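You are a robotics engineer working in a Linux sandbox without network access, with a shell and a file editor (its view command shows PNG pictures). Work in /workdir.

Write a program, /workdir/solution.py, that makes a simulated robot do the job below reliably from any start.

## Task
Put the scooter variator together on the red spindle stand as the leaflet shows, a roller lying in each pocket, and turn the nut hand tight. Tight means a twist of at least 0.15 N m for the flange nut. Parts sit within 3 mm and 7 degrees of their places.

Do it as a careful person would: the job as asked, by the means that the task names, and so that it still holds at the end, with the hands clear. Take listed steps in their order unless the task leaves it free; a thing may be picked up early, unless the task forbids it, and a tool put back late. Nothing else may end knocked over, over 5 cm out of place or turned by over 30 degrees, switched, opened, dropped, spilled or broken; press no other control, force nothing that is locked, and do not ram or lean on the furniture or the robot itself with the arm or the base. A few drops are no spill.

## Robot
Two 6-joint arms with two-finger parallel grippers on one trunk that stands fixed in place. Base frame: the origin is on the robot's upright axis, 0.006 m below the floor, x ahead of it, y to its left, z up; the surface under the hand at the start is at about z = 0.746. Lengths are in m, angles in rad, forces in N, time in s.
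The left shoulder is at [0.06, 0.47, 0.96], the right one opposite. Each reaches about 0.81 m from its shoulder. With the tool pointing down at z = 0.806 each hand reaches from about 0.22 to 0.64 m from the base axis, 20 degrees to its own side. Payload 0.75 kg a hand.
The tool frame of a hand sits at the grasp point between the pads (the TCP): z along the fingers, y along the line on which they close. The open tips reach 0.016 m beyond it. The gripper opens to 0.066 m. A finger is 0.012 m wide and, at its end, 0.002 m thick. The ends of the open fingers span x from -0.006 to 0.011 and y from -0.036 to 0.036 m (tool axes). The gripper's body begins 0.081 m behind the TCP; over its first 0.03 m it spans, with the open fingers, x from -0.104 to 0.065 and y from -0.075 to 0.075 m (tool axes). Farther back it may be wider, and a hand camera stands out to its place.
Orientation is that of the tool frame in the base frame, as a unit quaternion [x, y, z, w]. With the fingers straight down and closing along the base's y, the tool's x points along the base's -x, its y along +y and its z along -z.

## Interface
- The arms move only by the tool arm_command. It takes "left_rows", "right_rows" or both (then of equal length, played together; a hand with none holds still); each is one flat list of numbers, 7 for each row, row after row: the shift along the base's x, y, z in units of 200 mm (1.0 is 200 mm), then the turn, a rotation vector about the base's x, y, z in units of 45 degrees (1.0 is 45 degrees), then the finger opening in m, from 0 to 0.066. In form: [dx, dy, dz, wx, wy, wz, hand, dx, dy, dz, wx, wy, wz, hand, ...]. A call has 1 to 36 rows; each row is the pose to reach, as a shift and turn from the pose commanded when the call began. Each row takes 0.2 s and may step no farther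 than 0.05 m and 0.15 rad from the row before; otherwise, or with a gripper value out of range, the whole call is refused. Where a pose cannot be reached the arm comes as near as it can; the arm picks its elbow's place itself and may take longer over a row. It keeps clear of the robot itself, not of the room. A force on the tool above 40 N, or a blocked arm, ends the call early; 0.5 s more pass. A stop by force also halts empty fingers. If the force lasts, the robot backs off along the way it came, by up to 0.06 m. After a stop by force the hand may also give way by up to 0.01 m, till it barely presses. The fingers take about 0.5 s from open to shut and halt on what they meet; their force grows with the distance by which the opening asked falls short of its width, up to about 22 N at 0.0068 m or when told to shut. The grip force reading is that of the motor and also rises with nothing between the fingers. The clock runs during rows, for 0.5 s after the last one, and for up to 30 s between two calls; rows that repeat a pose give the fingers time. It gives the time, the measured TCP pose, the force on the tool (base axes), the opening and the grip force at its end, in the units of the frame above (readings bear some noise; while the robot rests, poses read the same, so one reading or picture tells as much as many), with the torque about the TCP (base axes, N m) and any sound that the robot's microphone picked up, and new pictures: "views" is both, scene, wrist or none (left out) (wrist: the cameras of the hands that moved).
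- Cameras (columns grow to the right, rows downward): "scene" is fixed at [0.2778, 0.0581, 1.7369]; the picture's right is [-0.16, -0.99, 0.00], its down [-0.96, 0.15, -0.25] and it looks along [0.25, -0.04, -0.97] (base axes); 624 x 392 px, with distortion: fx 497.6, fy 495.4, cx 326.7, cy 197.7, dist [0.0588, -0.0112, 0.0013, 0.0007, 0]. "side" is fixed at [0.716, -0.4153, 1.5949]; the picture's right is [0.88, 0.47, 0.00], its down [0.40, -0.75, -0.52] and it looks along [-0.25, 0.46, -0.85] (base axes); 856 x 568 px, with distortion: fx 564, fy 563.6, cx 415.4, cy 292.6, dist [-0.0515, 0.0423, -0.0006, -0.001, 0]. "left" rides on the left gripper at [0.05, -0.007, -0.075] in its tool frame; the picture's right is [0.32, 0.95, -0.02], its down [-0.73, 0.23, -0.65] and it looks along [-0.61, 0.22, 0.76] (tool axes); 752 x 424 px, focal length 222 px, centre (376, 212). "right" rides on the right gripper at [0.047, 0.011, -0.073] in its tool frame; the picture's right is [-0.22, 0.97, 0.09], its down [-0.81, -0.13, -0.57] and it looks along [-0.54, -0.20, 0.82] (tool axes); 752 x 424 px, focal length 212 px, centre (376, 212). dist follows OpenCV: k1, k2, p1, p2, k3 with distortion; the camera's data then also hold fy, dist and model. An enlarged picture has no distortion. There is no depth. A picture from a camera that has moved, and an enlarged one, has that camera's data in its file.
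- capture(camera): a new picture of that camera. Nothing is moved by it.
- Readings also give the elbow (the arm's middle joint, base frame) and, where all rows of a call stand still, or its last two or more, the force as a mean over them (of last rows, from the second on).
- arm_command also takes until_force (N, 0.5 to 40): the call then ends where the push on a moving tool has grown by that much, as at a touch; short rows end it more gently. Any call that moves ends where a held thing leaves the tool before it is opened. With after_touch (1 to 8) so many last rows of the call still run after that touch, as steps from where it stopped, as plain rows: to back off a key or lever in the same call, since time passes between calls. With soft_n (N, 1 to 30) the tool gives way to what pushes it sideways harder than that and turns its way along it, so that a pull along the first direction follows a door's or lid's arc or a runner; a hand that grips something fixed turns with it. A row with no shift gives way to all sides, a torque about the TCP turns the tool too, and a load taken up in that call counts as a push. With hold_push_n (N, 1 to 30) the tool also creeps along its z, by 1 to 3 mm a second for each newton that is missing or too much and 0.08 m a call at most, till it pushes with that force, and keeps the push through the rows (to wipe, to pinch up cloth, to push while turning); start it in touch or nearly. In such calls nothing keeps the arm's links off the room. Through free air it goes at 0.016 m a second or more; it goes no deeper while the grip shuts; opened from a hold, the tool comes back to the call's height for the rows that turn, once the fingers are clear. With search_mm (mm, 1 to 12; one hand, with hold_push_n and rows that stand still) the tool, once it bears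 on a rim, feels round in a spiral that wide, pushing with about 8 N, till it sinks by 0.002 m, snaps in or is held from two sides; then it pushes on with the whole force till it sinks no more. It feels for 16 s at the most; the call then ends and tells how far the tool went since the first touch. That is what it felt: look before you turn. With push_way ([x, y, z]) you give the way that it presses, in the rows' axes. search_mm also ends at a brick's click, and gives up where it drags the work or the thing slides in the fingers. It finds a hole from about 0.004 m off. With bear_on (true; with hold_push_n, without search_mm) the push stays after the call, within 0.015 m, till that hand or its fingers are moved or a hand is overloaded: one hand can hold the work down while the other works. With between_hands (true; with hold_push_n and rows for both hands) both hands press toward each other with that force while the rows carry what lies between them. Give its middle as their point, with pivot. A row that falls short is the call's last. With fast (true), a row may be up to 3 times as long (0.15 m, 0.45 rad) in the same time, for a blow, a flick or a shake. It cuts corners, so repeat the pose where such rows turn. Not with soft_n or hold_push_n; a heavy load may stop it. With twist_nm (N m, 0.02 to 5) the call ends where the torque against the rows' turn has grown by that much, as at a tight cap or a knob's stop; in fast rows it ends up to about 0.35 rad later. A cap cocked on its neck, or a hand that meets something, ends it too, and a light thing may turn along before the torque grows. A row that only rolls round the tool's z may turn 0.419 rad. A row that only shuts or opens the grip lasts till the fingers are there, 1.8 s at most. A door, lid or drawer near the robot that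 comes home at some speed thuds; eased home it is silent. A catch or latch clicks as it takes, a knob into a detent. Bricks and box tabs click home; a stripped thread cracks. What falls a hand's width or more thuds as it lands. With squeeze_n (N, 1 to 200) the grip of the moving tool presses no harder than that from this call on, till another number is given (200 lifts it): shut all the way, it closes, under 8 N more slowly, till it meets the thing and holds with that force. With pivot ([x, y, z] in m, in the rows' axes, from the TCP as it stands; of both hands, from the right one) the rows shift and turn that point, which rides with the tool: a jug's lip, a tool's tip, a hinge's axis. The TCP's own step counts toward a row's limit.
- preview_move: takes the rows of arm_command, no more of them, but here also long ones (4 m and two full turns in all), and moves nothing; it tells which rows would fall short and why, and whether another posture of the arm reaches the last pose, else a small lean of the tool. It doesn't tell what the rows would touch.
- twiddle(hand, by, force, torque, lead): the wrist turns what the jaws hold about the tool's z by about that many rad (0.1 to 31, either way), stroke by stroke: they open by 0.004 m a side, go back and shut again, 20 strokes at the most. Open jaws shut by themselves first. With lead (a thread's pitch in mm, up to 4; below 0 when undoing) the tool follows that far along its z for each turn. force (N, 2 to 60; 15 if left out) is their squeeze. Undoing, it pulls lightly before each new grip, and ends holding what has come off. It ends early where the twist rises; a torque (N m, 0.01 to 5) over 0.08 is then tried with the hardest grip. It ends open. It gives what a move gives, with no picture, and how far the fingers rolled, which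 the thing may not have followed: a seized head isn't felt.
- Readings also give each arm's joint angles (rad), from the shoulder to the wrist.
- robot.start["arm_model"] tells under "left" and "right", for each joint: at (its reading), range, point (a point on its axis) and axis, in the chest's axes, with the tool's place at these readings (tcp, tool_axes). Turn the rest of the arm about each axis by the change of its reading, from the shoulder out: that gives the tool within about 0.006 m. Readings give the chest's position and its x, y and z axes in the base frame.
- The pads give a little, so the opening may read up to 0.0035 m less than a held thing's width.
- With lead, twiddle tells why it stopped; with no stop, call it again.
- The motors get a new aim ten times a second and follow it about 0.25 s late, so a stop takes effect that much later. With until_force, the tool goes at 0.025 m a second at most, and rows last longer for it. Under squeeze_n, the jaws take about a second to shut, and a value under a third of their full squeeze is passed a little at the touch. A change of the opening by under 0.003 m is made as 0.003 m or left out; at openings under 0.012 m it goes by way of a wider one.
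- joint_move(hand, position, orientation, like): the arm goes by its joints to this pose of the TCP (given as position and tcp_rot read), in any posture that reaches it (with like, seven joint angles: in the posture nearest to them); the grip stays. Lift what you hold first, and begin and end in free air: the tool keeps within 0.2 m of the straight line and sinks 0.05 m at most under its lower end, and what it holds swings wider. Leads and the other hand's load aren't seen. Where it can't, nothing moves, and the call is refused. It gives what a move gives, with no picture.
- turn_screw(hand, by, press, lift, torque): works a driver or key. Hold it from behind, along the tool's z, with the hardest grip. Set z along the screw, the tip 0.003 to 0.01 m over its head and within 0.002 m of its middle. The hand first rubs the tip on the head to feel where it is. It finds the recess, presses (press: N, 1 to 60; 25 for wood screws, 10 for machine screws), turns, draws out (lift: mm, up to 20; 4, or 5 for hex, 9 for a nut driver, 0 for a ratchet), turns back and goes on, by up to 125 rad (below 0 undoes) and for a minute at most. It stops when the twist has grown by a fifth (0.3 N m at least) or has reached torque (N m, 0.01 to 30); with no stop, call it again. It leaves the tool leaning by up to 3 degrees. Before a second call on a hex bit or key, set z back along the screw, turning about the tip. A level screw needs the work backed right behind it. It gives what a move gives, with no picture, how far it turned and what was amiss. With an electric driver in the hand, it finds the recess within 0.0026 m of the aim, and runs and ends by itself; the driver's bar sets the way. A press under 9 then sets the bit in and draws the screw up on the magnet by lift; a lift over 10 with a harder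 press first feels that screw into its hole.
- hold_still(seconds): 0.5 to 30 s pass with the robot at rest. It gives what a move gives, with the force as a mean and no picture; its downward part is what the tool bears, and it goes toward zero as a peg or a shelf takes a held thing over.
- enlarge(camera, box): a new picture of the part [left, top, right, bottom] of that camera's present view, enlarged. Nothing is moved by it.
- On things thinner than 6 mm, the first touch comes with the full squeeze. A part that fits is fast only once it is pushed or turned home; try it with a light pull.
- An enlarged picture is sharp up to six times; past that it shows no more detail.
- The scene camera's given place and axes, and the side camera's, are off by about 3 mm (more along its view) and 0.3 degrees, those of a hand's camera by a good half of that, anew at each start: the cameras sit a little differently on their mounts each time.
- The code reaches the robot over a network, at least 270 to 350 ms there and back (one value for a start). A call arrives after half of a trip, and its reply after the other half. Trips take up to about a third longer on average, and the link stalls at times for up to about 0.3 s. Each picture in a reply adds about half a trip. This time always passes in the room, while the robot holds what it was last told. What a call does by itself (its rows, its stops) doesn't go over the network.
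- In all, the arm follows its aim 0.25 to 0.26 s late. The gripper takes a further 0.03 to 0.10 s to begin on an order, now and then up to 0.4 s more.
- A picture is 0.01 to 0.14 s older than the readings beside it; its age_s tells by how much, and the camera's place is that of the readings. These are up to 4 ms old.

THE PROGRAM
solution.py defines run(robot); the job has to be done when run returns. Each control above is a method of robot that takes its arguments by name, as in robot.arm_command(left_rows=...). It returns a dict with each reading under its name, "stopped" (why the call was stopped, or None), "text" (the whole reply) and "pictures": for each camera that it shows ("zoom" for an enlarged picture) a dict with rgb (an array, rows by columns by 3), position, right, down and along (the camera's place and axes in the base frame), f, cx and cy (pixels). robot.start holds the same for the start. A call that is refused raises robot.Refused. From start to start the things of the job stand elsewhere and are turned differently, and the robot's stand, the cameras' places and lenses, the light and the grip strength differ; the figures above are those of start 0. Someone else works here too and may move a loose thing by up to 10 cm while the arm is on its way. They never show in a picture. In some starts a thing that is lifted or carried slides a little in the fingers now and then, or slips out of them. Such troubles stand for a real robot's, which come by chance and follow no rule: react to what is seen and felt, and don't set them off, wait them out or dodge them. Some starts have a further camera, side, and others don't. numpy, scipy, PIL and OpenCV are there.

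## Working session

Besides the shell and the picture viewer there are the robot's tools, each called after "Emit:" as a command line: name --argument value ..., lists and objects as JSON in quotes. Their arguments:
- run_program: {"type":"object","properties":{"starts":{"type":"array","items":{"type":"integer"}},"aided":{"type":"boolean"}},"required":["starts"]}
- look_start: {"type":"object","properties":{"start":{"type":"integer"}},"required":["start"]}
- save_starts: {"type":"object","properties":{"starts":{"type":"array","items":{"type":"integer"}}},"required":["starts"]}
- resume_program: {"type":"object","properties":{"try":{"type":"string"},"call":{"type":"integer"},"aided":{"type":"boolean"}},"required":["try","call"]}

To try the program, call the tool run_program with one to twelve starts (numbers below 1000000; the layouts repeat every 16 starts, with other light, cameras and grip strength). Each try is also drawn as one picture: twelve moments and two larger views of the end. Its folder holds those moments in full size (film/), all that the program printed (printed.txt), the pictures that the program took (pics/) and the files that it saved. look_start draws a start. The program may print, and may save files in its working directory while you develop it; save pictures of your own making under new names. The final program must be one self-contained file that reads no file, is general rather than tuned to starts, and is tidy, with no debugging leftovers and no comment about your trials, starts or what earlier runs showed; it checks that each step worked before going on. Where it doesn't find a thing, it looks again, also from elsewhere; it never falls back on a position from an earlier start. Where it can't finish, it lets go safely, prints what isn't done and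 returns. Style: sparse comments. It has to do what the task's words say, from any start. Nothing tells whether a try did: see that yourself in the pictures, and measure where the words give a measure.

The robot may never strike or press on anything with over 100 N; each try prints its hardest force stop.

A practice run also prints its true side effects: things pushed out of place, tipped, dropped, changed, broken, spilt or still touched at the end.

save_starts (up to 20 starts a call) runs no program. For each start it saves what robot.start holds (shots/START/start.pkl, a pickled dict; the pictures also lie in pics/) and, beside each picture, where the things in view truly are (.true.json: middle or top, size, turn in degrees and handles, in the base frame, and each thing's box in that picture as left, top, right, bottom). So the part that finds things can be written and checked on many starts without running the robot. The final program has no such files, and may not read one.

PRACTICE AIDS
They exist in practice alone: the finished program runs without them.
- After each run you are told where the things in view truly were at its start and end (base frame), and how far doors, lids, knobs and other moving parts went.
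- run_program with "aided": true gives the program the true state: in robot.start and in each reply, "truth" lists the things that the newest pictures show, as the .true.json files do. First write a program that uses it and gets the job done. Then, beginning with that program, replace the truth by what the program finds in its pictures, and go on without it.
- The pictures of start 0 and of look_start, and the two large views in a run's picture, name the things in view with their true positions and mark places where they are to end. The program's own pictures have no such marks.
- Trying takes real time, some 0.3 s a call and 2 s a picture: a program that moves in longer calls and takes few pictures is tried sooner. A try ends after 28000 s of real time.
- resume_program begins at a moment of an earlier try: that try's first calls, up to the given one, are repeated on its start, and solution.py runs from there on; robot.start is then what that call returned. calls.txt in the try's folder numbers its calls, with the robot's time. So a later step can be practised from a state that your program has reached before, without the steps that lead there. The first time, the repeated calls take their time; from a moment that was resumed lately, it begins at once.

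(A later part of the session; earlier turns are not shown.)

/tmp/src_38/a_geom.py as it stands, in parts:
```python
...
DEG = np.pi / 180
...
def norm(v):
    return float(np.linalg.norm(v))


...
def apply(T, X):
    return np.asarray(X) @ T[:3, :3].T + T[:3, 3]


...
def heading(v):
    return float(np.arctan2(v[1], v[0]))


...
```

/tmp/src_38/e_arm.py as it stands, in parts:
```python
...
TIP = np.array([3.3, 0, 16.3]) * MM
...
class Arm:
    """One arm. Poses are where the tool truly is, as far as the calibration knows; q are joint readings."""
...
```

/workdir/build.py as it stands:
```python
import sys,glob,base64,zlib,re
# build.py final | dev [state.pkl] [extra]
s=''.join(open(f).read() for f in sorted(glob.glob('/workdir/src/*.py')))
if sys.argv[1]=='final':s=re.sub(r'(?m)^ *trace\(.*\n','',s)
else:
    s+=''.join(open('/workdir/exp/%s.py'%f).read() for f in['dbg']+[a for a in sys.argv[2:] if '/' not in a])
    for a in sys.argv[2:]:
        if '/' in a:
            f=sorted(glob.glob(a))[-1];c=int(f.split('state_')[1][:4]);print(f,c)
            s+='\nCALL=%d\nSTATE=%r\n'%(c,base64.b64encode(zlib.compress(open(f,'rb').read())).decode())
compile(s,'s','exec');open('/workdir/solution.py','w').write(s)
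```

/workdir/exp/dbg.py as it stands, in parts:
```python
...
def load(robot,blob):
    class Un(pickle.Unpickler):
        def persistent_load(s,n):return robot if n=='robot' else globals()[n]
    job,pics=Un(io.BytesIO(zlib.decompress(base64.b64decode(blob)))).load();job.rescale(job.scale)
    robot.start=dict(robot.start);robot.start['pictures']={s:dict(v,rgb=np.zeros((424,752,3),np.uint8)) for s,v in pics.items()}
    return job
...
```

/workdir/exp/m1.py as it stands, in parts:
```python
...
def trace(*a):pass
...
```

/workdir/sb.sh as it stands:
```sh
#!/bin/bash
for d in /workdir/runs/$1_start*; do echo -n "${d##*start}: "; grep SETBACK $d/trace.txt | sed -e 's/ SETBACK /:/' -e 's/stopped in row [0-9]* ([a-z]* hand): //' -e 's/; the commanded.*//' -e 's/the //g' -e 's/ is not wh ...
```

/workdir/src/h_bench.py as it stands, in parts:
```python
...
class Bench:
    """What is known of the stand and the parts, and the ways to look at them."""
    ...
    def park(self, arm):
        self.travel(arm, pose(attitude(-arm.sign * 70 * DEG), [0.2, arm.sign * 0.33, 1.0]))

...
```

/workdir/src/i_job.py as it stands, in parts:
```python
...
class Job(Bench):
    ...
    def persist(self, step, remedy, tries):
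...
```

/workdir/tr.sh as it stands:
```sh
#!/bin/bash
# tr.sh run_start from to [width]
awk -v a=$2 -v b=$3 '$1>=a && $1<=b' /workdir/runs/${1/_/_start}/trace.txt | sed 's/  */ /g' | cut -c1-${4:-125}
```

Emit:
run_program --starts '[192,208,209,210,211,212,213,214,215,219,220,221]'

```text
start 192: the program ran to its end; ended at 1891 s after 1021 calls; force stops 0; side effects: none; picture: runs/039_start192/film.png
truly, at the start (base frame, m): spindle stand middle [0.554, -0.003, 0.791], turned 8.0 degrees; drive boss middle [0.444, 0.138, 0.773], turned -46.0 degrees; sliding sheave middle [0.422, 0.268, 0.776], turned 57.0 degrees; blue roller middle [0.458, -0.163, 0.764], turned 92.0 degrees; blue roller middle [0.472, -0.254, 0.764], turned -107.0 degrees; blue roller middle [0.516, -0.163, 0.764], turned -102.0 degrees; blue roller middle [0.524, -0.216, 0.764], turned 99.0 degrees; blue roller middle [0.585, -0.164, 0.764], turned 91.0 degrees; blue roller middle [0.578, -0.218, 0.764], turned 70.0 degrees; ramp plate middle [0.658, 0.276, 0.76], turned 92.0 degrees; slide piece middle [0.576, -0.279, 0.763], turned 116.0 degrees; slide piece middle [0.435, -0.24, 0.763], turned -12.0 degrees; slide piece middle [0.504, -0.299, 0.763], turned 100.0 degrees; spacer middle [0.65, 0.152, 0.76], turned 145.0 degrees; flange nut middle [0.508, 0.1, 0.761], turned 154.0 degrees; roller board middle [0.522, -0.25, 0.752], turned -94.0 degrees
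truly, at the end (base frame, m): spindle stand middle [0.556, 0.0, 0.791], turned -4.0 degrees; drive boss middle [0.556, 0.0, 0.787], turned -88.0 degrees; sliding sheave middle [0.556, 0.0, 0.793], turned 14.0 degrees; blue roller middle [0.563, 0.024, 0.791], turned 74.0 degrees; blue roller middle [0.579, 0.006, 0.791], turned -166.0 degrees; blue roller middle [0.549, -0.023, 0.791], turned -106.0 degrees; blue roller middle [0.532, -0.006, 0.791], turned 14.0 degrees; blue roller middle [0.539, 0.018, 0.791], turned 134.0 degrees; blue roller middle [0.572, -0.017, 0.791], turned -46.0 degrees; ramp plate middle [0.556, 0.001, 0.808], turned 13.0 degrees; slide piece middle [0.565, -0.036, 0.803], turned -76.0 degrees; slide piece middle [0.583, 0.026, 0.803], turned 43.0 degrees; slide piece middle [0.519, 0.011, 0.803], turned 163.0 degrees; spacer middle [0.556, 0.0, 0.82], turned 95.0 degrees; flange nut middle [0.556, 0.0, 0.83], turned 126.0 degrees; yellow cloth middle [0.435, -0.547, 0.769], its own corners [[0.524, -0.609, 0.753], [0.505, -0.53, 0.748], [0.488, -0.45, 0.746], [0.354, -0.62, 0.747]], 24% lying open
The variator is together, its nut is tight and the stand is back in its place.
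calls 1021 sim 1891 real 3093 cpu 210 1 setbacks

start 208: the program ran to its end; ended at 1867 s after 995 calls; force stops 0; side effects: none; picture: runs/039_start208/film.png
truly, at the start (base frame, m): spindle stand middle [0.554, -0.003, 0.791], turned 8.0 degrees; drive boss middle [0.444, 0.138, 0.773], turned -46.0 degrees; sliding sheave middle [0.422, 0.268, 0.776], turned 57.0 degrees; blue roller middle [0.458, -0.163, 0.764], turned 92.0 degrees; blue roller middle [0.472, -0.254, 0.764], turned -107.0 degrees; blue roller middle [0.516, -0.163, 0.764], turned -102.0 degrees; blue roller middle [0.524, -0.216, 0.764], turned 99.0 degrees; blue roller middle [0.585, -0.164, 0.764], turned 91.0 degrees; blue roller middle [0.578, -0.218, 0.764], turned 70.0 degrees; ramp plate middle [0.658, 0.276, 0.76], turned 92.0 degrees; slide piece middle [0.576, -0.279, 0.763], turned 116.0 degrees; slide piece middle [0.435, -0.24, 0.763], turned -12.0 degrees; slide piece middle [0.504, -0.299, 0.763], turned 100.0 degrees; spacer middle [0.65, 0.152, 0.76], turned 145.0 degrees; flange nut middle [0.508, 0.1, 0.761], turned 154.0 degrees; roller board middle [0.522, -0.25, 0.752], turned -94.0 degrees
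truly, at the end (base frame, m): spindle stand middle [0.546, -0.003, 0.791], turned -6.0 degrees; drive boss middle [0.546, -0.003, 0.787], turned -93.0 degrees; sliding sheave middle [0.546, -0.003, 0.793], turned 2.0 degrees; blue roller middle [0.558, 0.019, 0.791], turned 62.0 degrees; blue roller middle [0.571, -0.002, 0.791], turned -178.0 degrees; blue roller middle [0.535, -0.024, 0.791], turned -118.0 degrees; blue roller middle [0.522, -0.004, 0.791], turned 2.0 degrees; blue roller middle [0.533, 0.018, 0.791], turned 122.0 degrees; blue roller middle [0.559, -0.024, 0.791], turned 122.0 degrees; ramp plate middle [0.547, -0.002, 0.808], turned 2.0 degrees; slide piece middle [0.512, 0.016, 0.803], turned 148.0 degrees; slide piece middle [0.578, 0.018, 0.803], turned 32.0 degrees; slide piece middle [0.547, -0.04, 0.803], turned -88.0 degrees; spacer middle [0.547, -0.002, 0.82], turned 99.0 degrees; flange nut middle [0.546, -0.003, 0.83], turned 129.0 degrees; yellow cloth middle [0.435, -0.547, 0.769], its own corners [[0.524, -0.609, 0.753], [0.505, -0.53, 0.748], [0.488, -0.45, 0.746], [0.354, -0.62, 0.747]], 24% lying open
The variator is together, its nut is tight and the stand is back in its place.
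calls 995 sim 1867 real 3359 cpu 254 3 setbacks

start 209: the program ran to its end; ended at 1504 s after 838 calls; force stops 0; side effects: none; picture: runs/039_start209/film.png
truly, at the start (base frame, m): spindle stand middle [0.502, 0.022, 0.781], turned -9.0 degrees; drive boss middle [0.585, 0.181, 0.762], turned -77.0 degrees; sliding sheave middle [0.41, 0.323, 0.763], turned 12.0 degrees; blue roller middle [0.421, -0.147, 0.754], turned -96.0 degrees; blue roller middle [0.412, -0.201, 0.754], turned -91.0 degrees; blue roller middle [0.495, -0.188, 0.754], turned -114.0 degrees; blue roller middle [0.468, -0.214, 0.754], turned -110.0 degrees; blue roller middle [0.536, -0.183, 0.754], turned -101.0 degrees; blue roller middle [0.5, -0.233, 0.754], turned 91.0 degrees; ramp plate middle [0.577, 0.303, 0.752], turned 129.0 degrees; slide piece middle [0.446, -0.318, 0.753], turned -35.0 degrees; slide piece middle [0.514, -0.331, 0.753], turned 10.0 degrees; slide piece middle [0.522, -0.15, 0.753], turned 126.0 degrees; spacer middle [0.429, 0.226, 0.749], turned -5.0 degrees; flange nut middle [0.494, 0.211, 0.75], turned -76.0 degrees; sheave board middle [0.535, 0.228, 0.74], turned -94.0 degrees
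truly, at the end (base frame, m): spindle stand middle [0.5, 0.019, 0.781], turned 3.0 degrees; drive boss middle [0.5, 0.019, 0.776], turned -109.0 degrees; sliding sheave middle [0.5, 0.019, 0.782], turned -27.0 degrees; blue roller middle [0.499, 0.043, 0.78], turned -87.0 degrees; blue roller middle [0.52, 0.032, 0.78], turned -146.0 degrees; blue roller middle [0.502, -0.005, 0.78], turned -87.0 degrees; blue roller middle [0.48, 0.005, 0.78], turned -146.0 degrees; blue roller middle [0.522, 0.008, 0.78], turned 153.0 degrees; blue roller middle [0.478, 0.03, 0.78], turned -27.0 degrees; ramp plate middle [0.5, 0.019, 0.797], turned 92.0 degrees; slide piece middle [0.479, 0.051, 0.792], turned 123.0 degrees; slide piece middle [0.538, 0.021, 0.792], turned 3.0 degrees; slide piece middle [0.483, -0.015, 0.792], turned -116.0 degrees; spacer middle [0.5, 0.019, 0.809], turned -31.0 degrees; flange nut middle [0.5, 0.019, 0.819], turned -25.0 degrees; yellow cloth middle [0.377, -0.519, 0.758], its own corners [[0.464, -0.585, 0.743], [0.448, -0.505, 0.737], [0.435, -0.425, 0.736], [0.293, -0.588, 0.736]], 24% lying open
The variator is together, its nut is tight and the stand is back in its place.
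calls 838 sim 1504 real 2752 cpu 135 1 setbacks

start 210: the program ran to its end; ended at 1533 s after 839 calls; force stops 0; side effects: none; picture: runs/039_start210/film.png
truly, at the start (base frame, m): spindle stand middle [0.487, 0.023, 0.785], turned -85.0 degrees; drive boss middle [0.519, 0.186, 0.767], turned -87.0 degrees; sliding sheave middle [0.448, 0.314, 0.773], turned -58.0 degrees; blue roller middle [0.456, -0.087, 0.757], turned -92.0 degrees; blue roller middle [0.43, -0.188, 0.757], turned 72.0 degrees; blue roller middle [0.513, -0.14, 0.757], turned 92.0 degrees; blue roller middle [0.514, -0.171, 0.757], turned 83.0 degrees; blue roller middle [0.55, -0.105, 0.757], turned 76.0 degrees; blue roller middle [0.553, -0.193, 0.757], turned 80.0 degrees; ramp plate middle [0.645, 0.316, 0.757], turned 122.0 degrees; slide piece middle [0.532, -0.281, 0.756], turned 35.0 degrees; slide piece middle [0.507, -0.288, 0.756], turned 35.0 degrees; slide piece middle [0.538, -0.242, 0.756], turned 48.0 degrees; spacer middle [0.606, 0.127, 0.749], turned -35.0 degrees; flange nut middle [0.637, 0.234, 0.755], turned 53.0 degrees; roller board middle [0.498, -0.194, 0.745], turned -100.0 degrees
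truly, at the end (base frame, m): spindle stand middle [0.486, 0.021, 0.785], turned -78.0 degrees; drive boss middle [0.487, 0.02, 0.781], turned -118.0 degrees; sliding sheave middle [0.486, 0.021, 0.787], turned -85.0 degrees; blue roller middle [0.484, 0.045, 0.785], turned -85.0 degrees; blue roller middle [0.489, -0.004, 0.785], turned 95.0 degrees; blue roller middle [0.507, 0.035, 0.785], turned 35.0 degrees; blue roller middle [0.464, 0.032, 0.785], turned 155.0 degrees; blue roller middle [0.466, 0.006, 0.785], turned 35.0 degrees; blue roller middle [0.509, 0.01, 0.785], turned -25.0 degrees; ramp plate middle [0.486, 0.021, 0.802], turned 34.0 degrees; slide piece middle [0.508, -0.011, 0.797], turned -55.0 degrees; slide piece middle [0.447, 0.018, 0.797], turned -171.0 degrees; slide piece middle [0.503, 0.055, 0.797], turned 65.0 degrees; spacer middle [0.487, 0.021, 0.815], turned -87.0 degrees; flange nut middle [0.486, 0.021, 0.825], turned 69.0 degrees; yellow cloth middle [0.417, -0.501, 0.762], its own corners [[0.506, -0.563, 0.747], [0.487, -0.484, 0.741], [0.47, -0.404, 0.74], [0.336, -0.574, 0.74]], 24% lying open
The variator is together, its nut is tight and the stand is back in its place.
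calls 839 sim 1533 real 2958 cpu 162 0 setbacks

start 211: the program ran to its end; ended at 1550 s after 848 calls; force stops 0; side effects: none; picture: runs/039_start211/film.png
truly, at the start (base frame, m): spindle stand middle [0.513, 0.083, 0.779], turned -177.0 degrees; drive boss middle [0.634, 0.226, 0.759], turned -8.0 degrees; sliding sheave middle [0.458, 0.371, 0.765], turned 40.0 degrees; blue roller middle [0.496, -0.104, 0.751], turned 70.0 degrees; blue roller middle [0.463, -0.136, 0.751], turned 86.0 degrees; blue roller middle [0.528, -0.095, 0.751], turned -105.0 degrees; blue roller middle [0.531, -0.174, 0.751], turned -91.0 degrees; blue roller middle [0.591, -0.138, 0.751], turned 85.0 degrees; blue roller middle [0.564, -0.157, 0.751], turned -126.0 degrees; ramp plate middle [0.645, 0.375, 0.749], turned -150.0 degrees; slide piece middle [0.558, -0.279, 0.75], turned 162.0 degrees; slide piece middle [0.454, -0.188, 0.75], turned -12.0 degrees; slide piece middle [0.455, -0.069, 0.75], turned -57.0 degrees; spacer middle [0.449, 0.271, 0.747], turned -14.0 degrees; flange nut middle [0.537, 0.237, 0.748], turned -7.0 degrees; roller board middle [0.526, -0.165, 0.739], turned -107.0 degrees
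truly, at the end (base frame, m): spindle stand middle [0.508, 0.084, 0.779], turned 176.0 degrees; drive boss middle [0.508, 0.084, 0.774], turned -42.0 degrees; sliding sheave middle [0.508, 0.084, 0.78], turned -22.0 degrees; blue roller middle [0.504, 0.108, 0.778], turned 98.0 degrees; blue roller middle [0.527, 0.1, 0.778], turned 38.0 degrees; blue roller middle [0.489, 0.069, 0.778], turned -142.0 degrees; blue roller middle [0.511, 0.06, 0.778], turned -82.0 degrees; blue roller middle [0.485, 0.093, 0.778], turned -22.0 degrees; blue roller middle [0.53, 0.075, 0.778], turned 158.0 degrees; ramp plate middle [0.508, 0.084, 0.795], turned -143.0 degrees; slide piece middle [0.545, 0.089, 0.79], turned 8.0 degrees; slide piece middle [0.485, 0.115, 0.79], turned 128.0 degrees; slide piece middle [0.493, 0.049, 0.79], turned -112.0 degrees; spacer middle [0.508, 0.084, 0.807], turned -41.0 degrees; flange nut middle [0.508, 0.084, 0.817], turned 135.0 degrees; yellow cloth middle [0.471, -0.48, 0.756], its own corners [[0.565, -0.535, 0.741], [0.54, -0.458, 0.735], [0.517, -0.379, 0.734], [0.396, -0.558, 0.734]], 24% lying open
The variator is together, its nut is tight and the stand is back in its place.
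calls 848 sim 1550 real 2783 cpu 163 1 setbacks

start 212: the program ran to its end; ended at 1475 s after 791 calls; force stops 0; side effects: none; picture: runs/039_start212/film.png
truly, at the start (base frame, m): spindle stand middle [0.462, -0.038, 0.79], turned -104.0 degrees; drive boss middle [0.519, 0.041, 0.756], turned 158.0 degrees; sliding sheave middle [0.43, 0.259, 0.769], turned 16.0 degrees; blue roller middle [0.458, -0.179, 0.764], turned -101.0 degrees; blue roller middle [0.438, -0.254, 0.764], turned -79.0 degrees; blue roller middle [0.478, -0.205, 0.764], turned -90.0 degrees; blue roller middle [0.474, -0.262, 0.764], turned -87.0 degrees; blue roller middle [0.542, -0.185, 0.764], turned -90.0 degrees; blue roller middle [0.53, -0.273, 0.764], turned -106.0 degrees; ramp plate middle [0.698, 0.215, 0.762], turned 90.0 degrees; slide piece middle [0.566, -0.268, 0.763], turned 102.0 degrees; slide piece middle [0.411, -0.209, 0.763], turned 118.0 degrees; slide piece middle [0.406, -0.259, 0.763], turned 7.0 degrees; spacer middle [0.488, 0.155, 0.76], turned -28.0 degrees; flange nut middle [0.465, 0.097, 0.761], turned 143.0 degrees; roller board middle [0.49, -0.251, 0.751], turned -93.0 degrees
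truly, at the end (base frame, m): spindle stand middle [0.467, -0.038, 0.79], turned -112.0 degrees; drive boss middle [0.467, -0.038, 0.786], turned -50.0 degrees; sliding sheave middle [0.467, -0.038, 0.792], turned -39.0 degrees; blue roller middle [0.472, -0.015, 0.789], turned -99.0 degrees; blue roller middle [0.463, -0.062, 0.789], turned -99.0 degrees; blue roller middle [0.49, -0.03, 0.789], turned -159.0 degrees; blue roller middle [0.449, -0.023, 0.789], turned -39.0 degrees; blue roller middle [0.445, -0.046, 0.789], turned -159.0 degrees; blue roller middle [0.486, -0.054, 0.789], turned -39.0 degrees; ramp plate middle [0.467, -0.038, 0.807], turned 80.0 degrees; slide piece middle [0.504, -0.044, 0.801], turned -9.0 degrees; slide piece middle [0.443, -0.067, 0.801], turned -129.0 degrees; slide piece middle [0.454, -0.003, 0.801], turned 110.0 degrees; spacer middle [0.467, -0.038, 0.818], turned -63.0 degrees; flange nut middle [0.467, -0.038, 0.828], turned -149.0 degrees; yellow cloth middle [0.391, -0.566, 0.769], its own corners [[0.477, -0.632, 0.753], [0.462, -0.553, 0.747], [0.45, -0.472, 0.746], [0.307, -0.634, 0.747]], 24% lying open
The variator is together, its nut is tight and the stand is back in its place.
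calls 791 sim 1475 real 2737 cpu 166 0 setbacks

start 213: the program ran to its end; ended at 1312 s after 721 calls; force stops 0; side effects: none; picture: runs/039_start213/film.png
truly, at the start (base frame, m): spindle stand middle [0.543, 0.04, 0.79], turned 179.0 degrees; drive boss middle [0.599, 0.202, 0.771], turned -170.0 degrees; sliding sheave middle [0.467, 0.365, 0.77], turned 178.0 degrees; blue roller middle [0.449, -0.11, 0.762], turned -136.0 degrees; blue roller middle [0.434, -0.182, 0.763], turned -114.0 degrees; blue roller middle [0.482, -0.154, 0.762], turned 55.0 degrees; blue roller middle [0.467, -0.199, 0.762], turned 73.0 degrees; blue roller middle [0.537, -0.167, 0.762], turned 71.0 degrees; blue roller middle [0.532, -0.253, 0.762], turned 74.0 degrees; ramp plate middle [0.683, 0.316, 0.762], turned -146.0 degrees; slide piece middle [0.448, -0.242, 0.762], turned 88.0 degrees; slide piece middle [0.573, -0.197, 0.762], turned -127.0 degrees; slide piece middle [0.553, -0.284, 0.762], turned 50.0 degrees; spacer middle [0.618, 0.156, 0.759], turned 138.0 degrees; flange nut middle [0.548, 0.217, 0.76], turned 144.0 degrees; orange t-shirt middle [0.607, 0.591, 0.788], its own corners (two of the hem, then the upper outer ends) [[0.701, 0.588, 0.747], [0.595, 0.574, 0.746], [0.702, 0.71, 0.756], [0.668, 0.524, 0.745]], the middle of its top edge [0.501, 0.635, 0.749], 12% lying open
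truly, at the end (base frame, m): spindle stand middle [0.543, 0.04, 0.79], turned -157.0 degrees; drive boss middle [0.543, 0.04, 0.786], turned 177.0 degrees; sliding sheave middle [0.543, 0.04, 0.791], turned 170.0 degrees; blue roller middle [0.559, 0.058, 0.789], turned -130.0 degrees; blue roller middle [0.527, 0.021, 0.789], turned -130.0 degrees; blue roller middle [0.534, 0.062, 0.789], turned 110.0 degrees; blue roller middle [0.552, 0.017, 0.789], turned 110.0 degrees; blue roller middle [0.567, 0.035, 0.789], turned -10.0 degrees; blue roller middle [0.519, 0.043, 0.789], turned 170.0 degrees; ramp plate middle [0.543, 0.04, 0.807], turned 169.0 degrees; slide piece middle [0.55, 0.077, 0.801], turned 79.0 degrees; slide piece middle [0.507, 0.027, 0.801], turned -160.0 degrees; slide piece middle [0.572, 0.015, 0.801], turned -40.0 degrees; spacer middle [0.543, 0.04, 0.819], turned 125.0 degrees; flange nut middle [0.543, 0.04, 0.828], turned 123.0 degrees; yellow cloth middle [0.411, -0.495, 0.767], its own corners [[0.497, -0.561, 0.752], [0.482, -0.482, 0.746], [0.469, -0.401, 0.745], [0.326, -0.563, 0.745]], 24% lying open
The variator is together, its nut is tight and the stand is back in its place.
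calls 721 sim 1312 real 2456 cpu 145 0 setbacks

start 214: the program ran to its end; ended at 1645 s after 877 calls; force stops 0; side effects: none; picture: runs/039_start214/film.png
truly, at the start (base frame, m): spindle stand middle [0.53, -0.048, 0.791], turned 96.0 degrees; drive boss middle [0.645, 0.033, 0.772], turned -63.0 degrees; sliding sheave middle [0.504, 0.244, 0.777], turned 108.0 degrees; blue roller middle [0.46, -0.237, 0.764], turned 101.0 degrees; blue roller middle [0.461, -0.297, 0.764], turned 99.0 degrees; blue roller middle [0.501, -0.241, 0.764], turned 91.0 degrees; blue roller middle [0.501, -0.29, 0.764], turned 97.0 degrees; blue roller middle [0.585, -0.247, 0.764], turned 93.0 degrees; blue roller middle [0.555, -0.312, 0.764], turned 106.0 degrees; ramp plate middle [0.718, 0.216, 0.762], turned 175.0 degrees; slide piece middle [0.431, -0.302, 0.763], turned 123.0 degrees; slide piece middle [0.641, -0.269, 0.753], turned 23.0 degrees; slide piece middle [0.513, -0.404, 0.763], turned -32.0 degrees; spacer middle [0.609, 0.241, 0.76], turned -151.0 degrees; flange nut middle [0.631, 0.101, 0.761], turned 112.0 degrees; roller board middle [0.522, -0.321, 0.752], turned -89.0 degrees
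truly, at the end (base frame, m): spindle stand middle [0.525, -0.055, 0.791], turned 99.0 degrees; drive boss middle [0.525, -0.055, 0.786], turned -148.0 degrees; sliding sheave middle [0.525, -0.055, 0.792], turned 87.0 degrees; blue roller middle [0.526, -0.031, 0.79], turned 87.0 degrees; blue roller middle [0.523, -0.079, 0.79], turned 87.0 degrees; blue roller middle [0.546, -0.044, 0.79], turned 27.0 degrees; blue roller middle [0.504, -0.066, 0.79], turned 27.0 degrees; blue roller middle [0.544, -0.068, 0.79], turned -33.0 degrees; blue roller middle [0.505, -0.042, 0.79], turned -33.0 degrees; ramp plate middle [0.525, -0.055, 0.807], turned 87.0 degrees; slide piece middle [0.504, -0.086, 0.802], turned -123.0 degrees; slide piece middle [0.562, -0.057, 0.802], turned -3.0 degrees; slide piece middle [0.508, -0.021, 0.802], turned 117.0 degrees; spacer middle [0.525, -0.055, 0.819], turned 167.0 degrees; flange nut middle [0.525, -0.055, 0.828], turned -83.0 degrees; roller board middle [0.522, -0.321, 0.752], turned -89.0 degrees
The variator is together, its nut is tight and the stand is back in its place.
calls 877 sim 1645 real 3026 cpu 212 0 setbacks

start 215: the program ran to its end; ended at 1582 s after 900 calls; force stops 0; side effects: none; picture: runs/039_start215/film.png
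truly, at the start (base frame, m): spindle stand middle [0.492, 0.101, 0.787], turned 122.0 degrees; drive boss middle [0.507, 0.369, 0.767], turned 63.0 degrees; sliding sheave middle [0.367, 0.389, 0.767], turned 58.0 degrees; blue roller middle [0.474, -0.046, 0.759], turned 94.0 degrees; blue roller middle [0.467, -0.102, 0.759], turned 79.0 degrees; blue roller middle [0.495, -0.078, 0.759], turned 86.0 degrees; blue roller middle [0.513, -0.119, 0.759], turned 94.0 degrees; blue roller middle [0.556, -0.04, 0.759], turned 102.0 degrees; blue roller middle [0.554, -0.095, 0.759], turned 102.0 degrees; ramp plate middle [0.626, 0.407, 0.757], turned -87.0 degrees; slide piece middle [0.517, -0.21, 0.758], turned 113.0 degrees; slide piece middle [0.491, -0.164, 0.758], turned 99.0 degrees; slide piece middle [0.468, -0.237, 0.748], turned -167.0 degrees; spacer middle [0.557, 0.325, 0.755], turned 57.0 degrees; flange nut middle [0.492, 0.287, 0.756], turned 151.0 degrees; roller board middle [0.514, -0.128, 0.747], turned -86.0 degrees
truly, at the end (base frame, m): spindle stand middle [0.497, 0.103, 0.787], turned 130.0 degrees; drive boss middle [0.497, 0.103, 0.782], turned 8.0 degrees; sliding sheave middle [0.497, 0.103, 0.788], turned 24.0 degrees; blue roller middle [0.495, 0.079, 0.786], turned 85.0 degrees; blue roller middle [0.475, 0.093, 0.786], turned 24.0 degrees; blue roller middle [0.478, 0.118, 0.786], turned 144.0 degrees; blue roller middle [0.517, 0.089, 0.786], turned -36.0 degrees; blue roller middle [0.5, 0.127, 0.786], turned 84.0 degrees; blue roller middle [0.519, 0.113, 0.786], turned 24.0 degrees; ramp plate middle [0.498, 0.103, 0.803], turned -96.0 degrees; slide piece middle [0.52, 0.134, 0.798], turned 54.0 degrees; slide piece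 middle [0.459, 0.107, 0.798], turned -180.0 degrees; slide piece middle [0.513, 0.068, 0.798], turned -65.0 degrees; spacer middle [0.497, 0.103, 0.815], turned 8.0 degrees; flange nut middle [0.497, 0.103, 0.825], turned 38.0 degrees; yellow cloth middle [0.481, -0.43, 0.764], its own corners [[0.578, -0.479, 0.748], [0.548, -0.404, 0.743], [0.521, -0.327, 0.741], [0.41, -0.512, 0.742]], 24% lying open
The variator is together, its nut is tight and the stand is back in its place.
calls 900 sim 1582 real 2938 cpu 158 1 setbacks

start 219: the program ran to its end; ended at 1495 s after 759 calls; force stops 0; side effects: none; picture: runs/039_start219/film.png
truly, at the start (base frame, m): spindle stand middle [0.444, -0.03, 0.79], turned -156.0 degrees; drive boss middle [0.451, 0.125, 0.772], turned 37.0 degrees; sliding sheave middle [0.407, 0.26, 0.777], turned 68.0 degrees; blue roller middle [0.425, -0.188, 0.764], turned -71.0 degrees; blue roller middle [0.441, -0.289, 0.764], turned -97.0 degrees; blue roller middle [0.468, -0.198, 0.764], turned -94.0 degrees; blue roller middle [0.472, -0.252, 0.764], turned -98.0 degrees; blue roller middle [0.53, -0.212, 0.764], turned -89.0 degrees; blue roller middle [0.542, -0.256, 0.764], turned -87.0 degrees; ramp plate middle [0.617, 0.321, 0.76], turned -67.0 degrees; slide piece middle [0.496, -0.33, 0.763], turned 64.0 degrees; slide piece middle [0.488, -0.307, 0.763], turned 120.0 degrees; slide piece middle [0.566, -0.296, 0.763], turned -102.0 degrees; spacer middle [0.523, 0.29, 0.76], turned 66.0 degrees; flange nut middle [0.627, 0.184, 0.761], turned 10.0 degrees; roller board middle [0.493, -0.27, 0.751], turned -87.0 degrees
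truly, at the end (base frame, m): spindle stand middle [0.45, -0.035, 0.79], turned -164.0 degrees; drive boss middle [0.45, -0.035, 0.786], turned 23.0 degrees; sliding sheave middle [0.45, -0.035, 0.792], turned 32.0 degrees; blue roller middle [0.47, -0.022, 0.789], turned -148.0 degrees; blue roller middle [0.471, -0.046, 0.789], turned 152.0 degrees; blue roller middle [0.43, -0.048, 0.789], turned -148.0 degrees; blue roller middle [0.449, -0.011, 0.789], turned -88.0 degrees; blue roller middle [0.45, -0.059, 0.789], turned -88.0 degrees; blue roller middle [0.428, -0.024, 0.789], turned -28.0 degrees; ramp plate middle [0.45, -0.035, 0.806], turned -88.0 degrees; slide piece middle [0.469, -0.066, 0.801], turned -57.0 degrees; slide piece middle [0.467, -0.002, 0.801], turned 62.0 degrees; slide piece middle [0.412, -0.036, 0.801], turned -177.0 degrees; spacer middle [0.45, -0.035, 0.818], turned 27.0 degrees; flange nut middle [0.45, -0.035, 0.828], turned -100.0 degrees; roller board middle [0.493, -0.269, 0.751], turned -87.0 degrees
The variator is together, its nut is tight and the stand is back in its place.
calls 759 sim 1495 real 2726 cpu 191 1 setbacks

start 220: the program ran to its end; ended at 1356 s after 702 calls; force stops 0; side effects: none; picture: runs/039_start220/film.png
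truly, at the start (base frame, m): spindle stand middle [0.504, 0.0, 0.777], turned -83.0 degrees; drive boss middle [0.427, 0.17, 0.758], turned -68.0 degrees; sliding sheave middle [0.498, 0.282, 0.763], turned -36.0 degrees; blue roller middle [0.448, -0.161, 0.75], turned 74.0 degrees; blue roller middle [0.459, -0.237, 0.75], turned 69.0 degrees; blue roller middle [0.499, -0.209, 0.75], turned 71.0 degrees; blue roller middle [0.508, -0.251, 0.75], turned 87.0 degrees; blue roller middle [0.562, -0.212, 0.75], turned 84.0 degrees; blue roller middle [0.547, -0.259, 0.75], turned -97.0 degrees; ramp plate middle [0.667, 0.283, 0.748], turned -87.0 degrees; slide piece middle [0.461, -0.326, 0.749], turned -42.0 degrees; slide piece middle [0.422, -0.331, 0.749], turned -111.0 degrees; slide piece middle [0.587, -0.242, 0.749], turned -179.0 degrees; spacer middle [0.454, 0.218, 0.745], turned -68.0 degrees; flange nut middle [0.55, 0.134, 0.746], turned 90.0 degrees; roller board middle [0.493, -0.263, 0.738], turned -97.0 degrees
truly, at the end (base frame, m): spindle stand middle [0.504, -0.001, 0.777], turned -74.0 degrees; drive boss middle [0.504, -0.001, 0.773], turned -91.0 degrees; sliding sheave middle [0.504, -0.001, 0.779], turned -106.0 degrees; blue roller middle [0.51, 0.022, 0.777], turned 74.0 degrees; blue roller middle [0.497, -0.025, 0.777], turned 74.0 degrees; blue roller middle [0.527, 0.005, 0.777], turned 14.0 degrees; blue roller middle [0.48, -0.007, 0.777], turned 14.0 degrees; blue roller middle [0.487, 0.017, 0.777], turned 134.0 degrees; blue roller middle [0.521, -0.018, 0.777], turned -46.0 degrees; ramp plate middle [0.504, -0.001, 0.794], turned -105.0 degrees; slide piece middle [0.531, 0.026, 0.789], turned 45.0 degrees; slide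 piece middle [0.513, -0.038, 0.789], turned -75.0 degrees; slide piece middle [0.466, 0.009, 0.789], turned 158.0 degrees; spacer middle [0.504, -0.001, 0.806], turned -95.0 degrees; flange nut middle [0.504, -0.001, 0.816], turned 100.0 degrees; yellow cloth middle [0.419, -0.539, 0.755], its own corners [[0.507, -0.602, 0.739], [0.489, -0.523, 0.733], [0.474, -0.443, 0.732], [0.337, -0.61, 0.733]], 24% lying open
The variator is together, its nut is tight and the stand is back in its place.
calls 702 sim 1356 real 2480 cpu 153 0 setbacks

start 221: the program ran to its end; ended at 1618 s after 829 calls; force stops 0; side effects: none; picture: runs/039_start221/film.png
truly, at the start (base frame, m): spindle stand middle [0.489, -0.088, 0.783], turned -55.0 degrees; drive boss middle [0.56, 0.122, 0.762], turned 76.0 degrees; sliding sheave middle [0.412, 0.183, 0.768], turned -153.0 degrees; blue roller middle [0.433, -0.246, 0.754], turned 88.0 degrees; blue roller middle [0.439, -0.294, 0.754], turned 94.0 degrees; blue roller middle [0.469, -0.242, 0.754], turned 111.0 degrees; blue roller middle [0.472, -0.297, 0.754], turned 92.0 degrees; blue roller middle [0.524, -0.234, 0.754], turned 82.0 degrees; blue roller middle [0.531, -0.284, 0.754], turned -90.0 degrees; ramp plate middle [0.561, 0.239, 0.753], turned -150.0 degrees; slide piece middle [0.507, -0.323, 0.753], turned -21.0 degrees; slide piece middle [0.407, -0.381, 0.753], turned 117.0 degrees; slide piece middle [0.408, -0.296, 0.753], turned -5.0 degrees; spacer middle [0.415, 0.052, 0.749], turned 118.0 degrees; flange nut middle [0.609, 0.081, 0.751], turned -44.0 degrees; sheave board middle [0.503, 0.153, 0.74], turned -81.0 degrees
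truly, at the end (base frame, m): spindle stand middle [0.488, -0.087, 0.783], turned -53.0 degrees; drive boss middle [0.488, -0.087, 0.778], turned 43.0 degrees; sliding sheave middle [0.488, -0.086, 0.784], turned -145.0 degrees; blue roller middle [0.486, -0.061, 0.782], turned 95.0 degrees; blue roller middle [0.467, -0.1, 0.782], turned 35.0 degrees; blue roller middle [0.508, -0.072, 0.782], turned 35.0 degrees; blue roller middle [0.511, -0.097, 0.782], turned -25.0 degrees; blue roller middle [0.49, -0.111, 0.782], turned 95.0 degrees; blue roller middle [0.466, -0.075, 0.782], turned 155.0 degrees; ramp plate middle [0.489, -0.087, 0.8], turned -146.0 degrees; slide piece middle [0.465, -0.054, 0.794], turned 125.0 degrees; slide piece middle [0.471, -0.121, 0.794], turned -116.0 degrees; slide piece middle [0.527, -0.083, 0.794], turned 4.0 degrees; spacer middle [0.488, -0.086, 0.812], turned 97.0 degrees; flange nut middle [0.488, -0.087, 0.822], turned -115.0 degrees; roller board middle [0.493, -0.301, 0.741], turned -86.0 degrees
The variator is together, its nut is tight and the stand is back in its place.
calls 829 sim 1618 real 3015 cpu 213 1 setbacks
```

```bash
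cd /workdir && ./sb.sh 039 && ls runs/039_start220 | grep -v '^o0\|^state' | head -20; ls runs/039_start220/film | head -30; grep -n "RESULT piece" runs/039_start2{08,10,20}/trace.txt; grep -rl "truly, at the end" runs/039_start220 | head
```

```text
192: 177:stand does not slide to where it sho,
208: 250:SLIP,625:SLIP,654:fingers do not get round piece,
209: 78:stand has been moved,
210: 
211: 187:boss gone,
212: 
213: 
214: 
215: 577:SLIP,
219: 212:SLIP,
220: 
221: 461:piece gone,
calls.txt
film
film.png
pics
plan0019.png
plan0679.png
printed.txt
solution.py
trace.txt
00_0s.png
01_39s.png
02_96s.png
03_141s.png
04_211s.png
05_313s.png
06_483s.png
07_663s.png
08_818s.png
09_958s.png
10_1180s.png
11_1356s.png
runs/039_start208/trace.txt:367:543 RESULT piece 0.7538 0.6971 [-0.1 -0.2  0.9] 1.658 -0.1403
runs/039_start208/trace.txt:410:608 RESULT piece 0.859 0.7409 [-0.2  0.6  0.6] 1.136 0.3559
runs/039_start208/trace.txt:414:609 RESULT piece 0.8696 0.6406 [-0.2  0.2  0.8] 0.09901 1.028
runs/039_start208/trace.txt:431:631 RESULT piece 0.8364 0.6698 [-0.6 -0.2  1.8] 0.6949 -0.1426
runs/039_start208/trace.txt:435:632 RESULT piece 0.8658 0.7324 [-0.3  0.   1.1] 0.1865 0.9435
runs/039_start208/trace.txt:451:661 RESULT piece 0.8467 0.6752 [-0.2  0.2  0.8] 0.1804 -0.584
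runs/039_start208/trace.txt:455:662 RESULT piece 0.8013 0.6163 [-0.9  0.   0.6] 0.3327 0.2868
runs/039_start208/trace.txt:518:762 RESULT piece 0.8635 0.7204 [-0.   0.1  0.8] 0.2345 0.5104
runs/039_start208/trace.txt:521:763 RESULT piece 0.8708 0.7446 [ 0.6 -0.4  1. ] 0.5475 1.211
runs/039_start208/trace.txt:524:764 RESULT piece 0.7698 0.675 [ 0.1 -0.1  0.8] 0.2803 -0.3006
runs/039_start210/trace.txt:336:500 RESULT piece 0.8317 0.7335 [-0.1 -0.3  1.4] 1.13 -0.6362
runs/039_start210/trace.txt:367:538 RESULT piece 0.8193 0.7029 [ 0.4 -0.6  1.5] 1.448 -1.391
runs/039_start210/trace.txt:370:539 RESULT piece 0.7943 0.7232 [-0.1  0.3  1.1] 0.1346 -0.18
runs/039_start210/trace.txt:403:579 RESULT piece 0.8564 0.6598 [-1.2  0.8  0.8] 1.065 1.648
runs/039_start210/trace.txt:406:580 RESULT piece 0.8992 0.8229 [-0.2 -1.4  1.2] 0.578 2.244
runs/039_start210/trace.txt:409:581 RESULT piece 0.8425 0.7404 [0.7 0.3 0.9] 0.1643 0.07674
runs/039_start220/trace.txt:325:456 RESULT piece 0.8619 0.7891 [-0.2 -0.3  0.8] 0.9265 -0.3192
runs/039_start220/trace.txt:353:495 RESULT piece 0.8884 0.8408 [-0.5  0.5  0.7] 0.4149 0.4504
runs/039_start220/trace.txt:357:496 RESULT piece 0.8967 0.8569 [ 0.  -0.5  0.8] 0.9093 0.6809
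runs/039_start220/trace.txt:387:537 RESULT piece 0.8978 0.8202 [0.  0.2 0.6] 0.4597 -0.2171
runs/039_start220/trace.txt:390:538 RESULT piece 0.9069 0.7901 [-0.4 -0.5  0.6] 0.09404 -0.1055
runs/039_start220/trace.txt:393:539 RESULT piece 0.8995 0.872 [ 0.1 -0.7  0.8] 1.272 0.4672
```

```bash
cd /workdir && cat src/c_parts.py
```

```text
# ---------------------------------------------------------------- the parts (drawing sizes, mm)

NOMINAL_SCALE = 0.96
MIRROR = np.diag([1.0, -1, 1])


def spindle_shape(scale):
    s = Shape(scale, 3)
    s.lathe([(0, 17.3), (18, 17.3), (18, 25), (7, 25), (7, 79.8), (5.9, 80.3), (5.9, 94.1), (5, 96), (0, 96)],
            smooth=(5,))
    return s


def stand_shape(scale):
    s = spindle_shape(scale)
    s.box((-62.5, 62.5), (-62.5, 62.5), (4.4, 15.8))
    for k in range(4):
        for z in (4.4, 15.8):
            s.line([(62.5, -58, z), (62.5, 58, z)], rot(EZ * k * 90 * DEG))
    return s


def bush_shape(scale, outer, inner, height, outer_bevel, inner_bevel):
    s = Shape(scale, 1.3)
    a, b = outer_bevel, inner_bevel
    s.lathe([(inner + b, 0), (outer - a, 0), (outer, a), (outer, height - a), (outer - a, height),
             (inner + b, height), (inner, height - b), (inner, b)])
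    return s


def sheave_shape(scale):
    """One of its ribs stands on the x axis."""
    s = Shape(scale, 2.5)
    s.lathe([(12.1, 0), (16.2, 0), (54, 10.1), (54, 13.2), (50.9, 13.2), (50.9, 34), (47.3, 34), (47.3, 13),
             (16.2, 13), (16.21, 32), (12.1, 32)], smooth=(7, 8))
    for k in range(6):
        R = rot(EZ * (30 + 60 * k) * DEG)
        for half in (R, R @ MIRROR):
            for y in (7.43, 10.57):
                s.line([(20, y, 25), (44, y, 25)], half)
            s.box((15, 46), (7.43, 10.57), (11, 25), half)
        s.line([(46.9, -6, 27), (46.9, 6, 27)], R)
    s.spacing = 1.5
    for k in range(3):
        R = rot(EZ * 120 * k * DEG)
        for y in (-1.55, 1.55):
            s.line([(38.95, y, 24), (38.95, y, 46), (47.9, y, 46), (47.9, y, 34)], R)
        s.box((38.95, 47.9), (-1.55, 1.55), (11, 46), R)
    return s


def roller_shape(scale):
    s = Shape(scale, 1.0)
    s.lathe([(2.15, -7), (6.8, -7), (8.4, -7), (9, -6.4), (9, 6.4), (8.4, 7), (6.8, 7), (2.15, 7)])
    return s


def plate_shape(scale):
    """One of its notches lies on the x axis."""
    def beside_notch(P):
        a, r = wrap(np.arctan2(P[:, 1], P[:, 0]), 120 * DEG), np.hypot(P[:, 0], P[:, 1])
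        return (np.abs(r * np.sin(a)) > 6.55) | (r * np.cos(a) < 33.75)

    s = Shape(scale, 1.8)
    s.lathe([(7.08, 0), (44.5, 0), (44.5, 2.5), (13, 2.5), (13, 15.5), (12.5, 16), (7.08, 16)], keep=beside_notch)
    for k in range(3):
        for z in (0, 2.5):
            s.line([(44, -6.44, z), (33.85, -6.44, z), (33.85, 6.44, z), (44, 6.44, z)], rot(EZ * 120 * k * DEG))
    return s


def piece_shape(scale):
    """Its slot opens along x."""
    s = Shape(scale, 0.8)
    for half in (np.eye(3), MIRROR):
        s.line([(-6, 0, 16), (-6, 9.5, 16), (5, 9.5, 16), (5, 1.8, 16), (-1.95, 1.8, 16), (-1.95, 0, 16)], half)
        for x in (-6, 5):
            s.line([(x, 9.5, 16), (x, 9.5, 8), (x, 6, 8), (x, 6, 1)], half)
        s.line([(-6, 9.5, 8), (5, 9.5, 8)], half)
        s.line([(5, 1.8, 16), (5, 1.8, 1)], half)
        s.line([(-5, 0, 0), (-5, 5, 0), (4, 5, 0), (4, 2.8, 0)], half)
        s.box((-6, 5), (1.8, 9.5), (8, 16), half)
        s.box((-6, 5), (1.8, 6), (1, 16), half)
    s.box((-6, -1.95), (-6, 6), (1, 16))
    return s


def nut_shape(scale):
    """One of its flats faces along x."""
    s = Shape(scale, 1.0)
    s.lathe([(6.32, 0), (12.5, 0), (12.5, 1.45), (9.3, 1.45), (9.2, 11.5), (6.32, 11.5)], smooth=(3, 4))
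    for k in range(6):
        R = rot(EZ * 60 * k * DEG)
        s.line([(9.53, -5.5, 11.5), (9.53, 5.5, 11.5), (9.53, 5.5, 1.5), (9.53, -5.5, 1.5)], R)
        s.box((6.6, 9.53), (-5.5, 5.5), (0, 11.5), R)
    return s


def part_shapes(scale):
    return {'stand': stand_shape(scale), 'spindle': spindle_shape(scale),
            'boss': bush_shape(scale, 12, 7.15, 35, 1, 1), 'sheave': sheave_shape(scale),
            'roller': roller_shape(scale), 'plate': plate_shape(scale), 'piece': piece_shape(scale),
            'spacer': bush_shape(scale, 13, 7.11, 9, 0.42, 0.82), 'nut': nut_shape(scale)}


COUNTS = {'boss': 1, 'sheave': 1, 'roller': 6, 'plate': 1, 'piece': 3, 'spacer': 1, 'nut': 1}   # in the leaflet's order
LARGE = ('sheave', 'plate')
ROUND = ('boss', 'roller', 'spacer')
# Height of each seat on the stand, and the heights above it at which the part has to enter something.
LEVEL = {'boss': 25, 'sheave': 25, 'roller': 47, 'plate': 57.7, 'piece': 52.2, 'spacer': 73.7, 'nut': 82.7}
ENTRIES = {'boss': [71], 'sheave': [71, 35], 'roller': [12], 'plate': [38.3, 22.3], 'piece': [19.3, 8],
           'spacer': [22.3, 6.3], 'nut': [13.3]}
# Where the fingertips pinch a part, how wide it is there and how far (degrees) the fingers may lean as it goes in.
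PINCH = {'boss': (0, 0, 27), 'sheave': (0, 0, 27), 'roller': (0, 0, 0), 'plate': (0, 0, 10), 'piece': (-0.5, 0, 11.5),
         'spacer': (0, 0, 5), 'nut': (0, 0, 6)}
WIDTH = {'boss': 24, 'sheave': 32.4, 'roller': 14, 'plate': 26, 'piece': 19, 'spacer': 26, 'nut': 19}
LEAN = {'boss': 42, 'sheave': 20, 'roller': 20, 'plate': 38, 'piece': 15, 'spacer': 30, 'nut': 3}
# The part's own directions that can point up at rest, the one for fitting first, and its distinct turns about that.
RESTS = {'boss': [EZ, EX], 'sheave': [EZ], 'roller': [EX, EZ], 'plate': [EZ], 'spacer': [EZ, EX],
         'piece': [EZ, EX, -EX, EY, -EY, -EZ], 'nut': [EZ, unit(np.array([1, 0, -0.28])), -EZ]}
SPINS = {'boss': [0], 'sheave': range(0, 120, 8), 'roller': [0], 'plate': range(0, 120, 12),
         'piece': range(0, 360, 15), 'spacer': [0], 'nut': range(0, 60, 15)}
# How far (degrees) a part may lean when it is let go on the table.
ROCK = {'boss': 12, 'sheave': 0, 'roller': 12, 'plate': 0, 'piece': 12, 'spacer': 24, 'nut': 30}
PITCH = 1.25 * MM
```

```bash
cd /workdir && ls runs/039_start2{08,10,15,20}/state_*_14.pkl; ./tr.sh 039_220 675 705 170; cat exp/t_back.py; ls exp; python3 - <<'E'
import json,glob
f=sorted(glob.glob('/workdir/shots/*/pics/*scene*.true.json'))[0]
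d=json.load(open(f))
print(type(d));
L=d if isinstance(d,list) else d.get('things',d)
for t in L:
    if 'piece' in str(t):print(t);break
E
```

```text
runs/039_start208/state_0905_14.pkl
runs/039_start210/state_0800_14.pkl
runs/039_start215/state_0856_14.pkl
runs/039_start220/state_0675_14.pkl
675 locate nut 0.83 0.71 218 [311.9 -6.2 808.5] d [-0. -0.5 -1. ] [ 0. -0. 0.5]
675 RESULT nut 0.8268 0.7119 [-0. -0.5 -1. ] 0.03102 54.97
679 toll 0.203 0.313
681 locate group 0.78 0.73 1463 [311.9 -5.6 730. ] d [-0. 0.1 0.1] [ 0.3 -0.2 0.1]
681 cheapest stand 0.1927
681 drag 1 0.009398 21 [190.9 11.5 0. ]
686 haul [ 0.5 -0.2 -0.4] [ 0.5 0.7 -1.1] lag [31.3 -0.1 15.1] pull [5. 0.3 5. ] [-17.9, 18.6, 4.9] 24.3
687 haul [16.9 -2.2 -0.2] [-0.7 0. 0.2] lag [43.2 10.7 19. ] pull [6.9 0.4 5. ] [-13.6, 5.6, -5.7] 24.3
688 haul [50.3 6.6 -0. ] [-0.8 -0.5 1.8] lag [38.3 10.3 21.3] pull [7.6 0.7 5. ] [-13.3, 5.6, -4.8] 24.3
689 haul [78.5 8.6 -0.2] [-0.8 -0.7 2.1] lag [39.7 12. 23. ] pull [6.9 0.4 5. ] [-17.5, 9.6, -6.6] 24.3
690 haul [108.8 9.5 -0.1] [-0.6 -0.6 2. ] lag [39.2 14.1 24.4] pull [6.7 0.1 5. ] [-18.4, 10.8, -6.8] 24.3
691 haul [138.2 9.8 0. ] [-1. -0.5 1.3] lag [39.7 15.9 25.6] pull [ 6.3 -0.2 5. ] [-21.5, 12.6, -5.2] 24.3
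692 haul [166.5 9.3 0.1] [-0.6 -0.5 1. ] lag [40. 19.2 26.5] pull [ 6. -0.3 5. ] [-23.5, 13.2, -6.7] 24.3
693 haul [191.4 9.4 0.1] [-0.7 -0.4 0.5] lag [40.6 22.3 27.4] pull [ 5.7 -0.3 5. ] [-26.4, 15.3, -7.0] 24.3
698 locate group 0.75 0.72 1571 [502.6 4.6 729. ] d [-0.7 1.1 -1. ] [ 0.2 -0. 2.1]
def tell(job,name):
    r=job.robot.capture(camera=job.arm.side)
    out=[]
    for t in r['truth']:
        if any(w in t['name'] for w in('stand','nut','plate','board')):out.append('%s %s %s'%(t['name'],np.round(np.array(t['centre'])*1e3),(t['yaw'],t['tilt'])))
    print(name,NC[0],'; '.join(out))
def rest(job):
    job.taken_from=home=np.array([.55,.05]);print('home',home*1e3)
    for n in range(len(job.fitted),14):job.persist(partial(job.build,n+1),job.recover,5)
    save(job,'14')
    for place in (np.array([.48,.1]),np.array([.39,.08]),WORK_PLACE,home,WORK_PLACE):
        tell(job,'before')
        job.persist(partial(job.move_stand,place),job.free_hand,3)
    job.park(job.arm);tell(job,'end')
    arm=job.arm;part=job.on_stand('nut')[0];job.visit_stand(arm);job.tight=False;job.take_stock(arm,'nut');part=job.lying_about('nut')[0]
    job.take(arm,part);print('tight',job.pull_tight(arm));job.let_go(arm);job.park(arm);tell(job,'retried')
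a1.py
arm1.py
base0.py
c1.py
c2.py
c3.py
c4.py
cal1.pkl
cal12.pkl
cal19.pkl
cal8.pkl
cover.py
d1.py
d2.py
d3.py
d4.py
dbg.py
dims.py
ed.py
f0.py
f1.py
f2.py
fingers.pkl
h1.py
h2.py
h3.py
h4.py
h5.py
h6.py
h7.py
kin.py
lint.py
m1.py
m2.py
m3.py
m4.py
main1.py
main2.py
nut1.py
obs_boss.pkl
obs_nut.pkl
obs_piece.pkl
obs_plate.pkl
obs_roller.pkl
obs_sheave.pkl
obs_spacer.pkl
obs_stand.pkl
off.py
par.json
plst.py
probe.py
pst.py
pv.py
pv2.py
reg.py
s1.py
s2.py
s3.py
s4.py
s5.py
scales.json
side.py
sizes.py
state.py
t1.py
t2.py
t3.py
t4.py
t5.py
t6.py
t7.py
t8.py
t_back.py
t_bias.py
t_block.py
t_hunch.py
t_pieces.py
tries.py
turn.py
turn2.py
turn3.py
turn4.py
turn5.py
turn6.py
viz.py
wash.py
<class 'dict'>
{'name': 'slide piece', 'centre': [0.576, -0.279, 0.763], 'size': [0.011, 0.018, 0.015], 'yaw': 116.0, 'tilt': 0, 'foot_top_z': [0.756, 0.771], 'box': [461, 147, 472, 157]}
```

```bash
cd /workdir && cat > exp/t_twist.py <<'E'
def tell(job,name):
    r=job.robot.capture(camera=job.arm.side);out=[]
    T={t['name']:t for t in r['truth']}
    if 'sliding sheave' not in T:return
    s=T['sliding sheave']
    for t in r['truth']:
        if 'piece' in t['name']:
            d=np.array(t['centre'])-s['centre']
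            out.append((round(heading(d)/DEG)%360,'%+d/%d r%.0f z%.0f'%((t['yaw']-s['yaw']-30+60)%120-60,t['tilt'],norm(d[:2])*1e3,d[2]*1e3)))
    a=job.arm;tip=apply(a.T,TIP)-job.stand[:3,3]
    trace('TELL',name,'op %.0f'%(a.opening*1e3),'tipz %.1f'%(tip[2]/job.k),sorted(out))
_command=Arm.command;_drag=Bench.drag;ON=[0]
def command(self,*a,**k):
    _command(self,*a,**k)
    if ON[0]:tell(JOB[0],traceback.extract_stack()[-2].name)
def drag(self,*a):
    ON[0]=1;_drag(self,*a);ON[0]=0
Arm.command=command;Bench.drag=drag
def rest(job):
    job.persist(partial(job.move_stand,job.home),job.free_hand,3)
    job.park(job.arm)
E
python3 build.py dev t_twist 'runs/039_start220/state_*_14.pkl'
```

```text
runs/039_start220/state_0675_14.pkl 675
```

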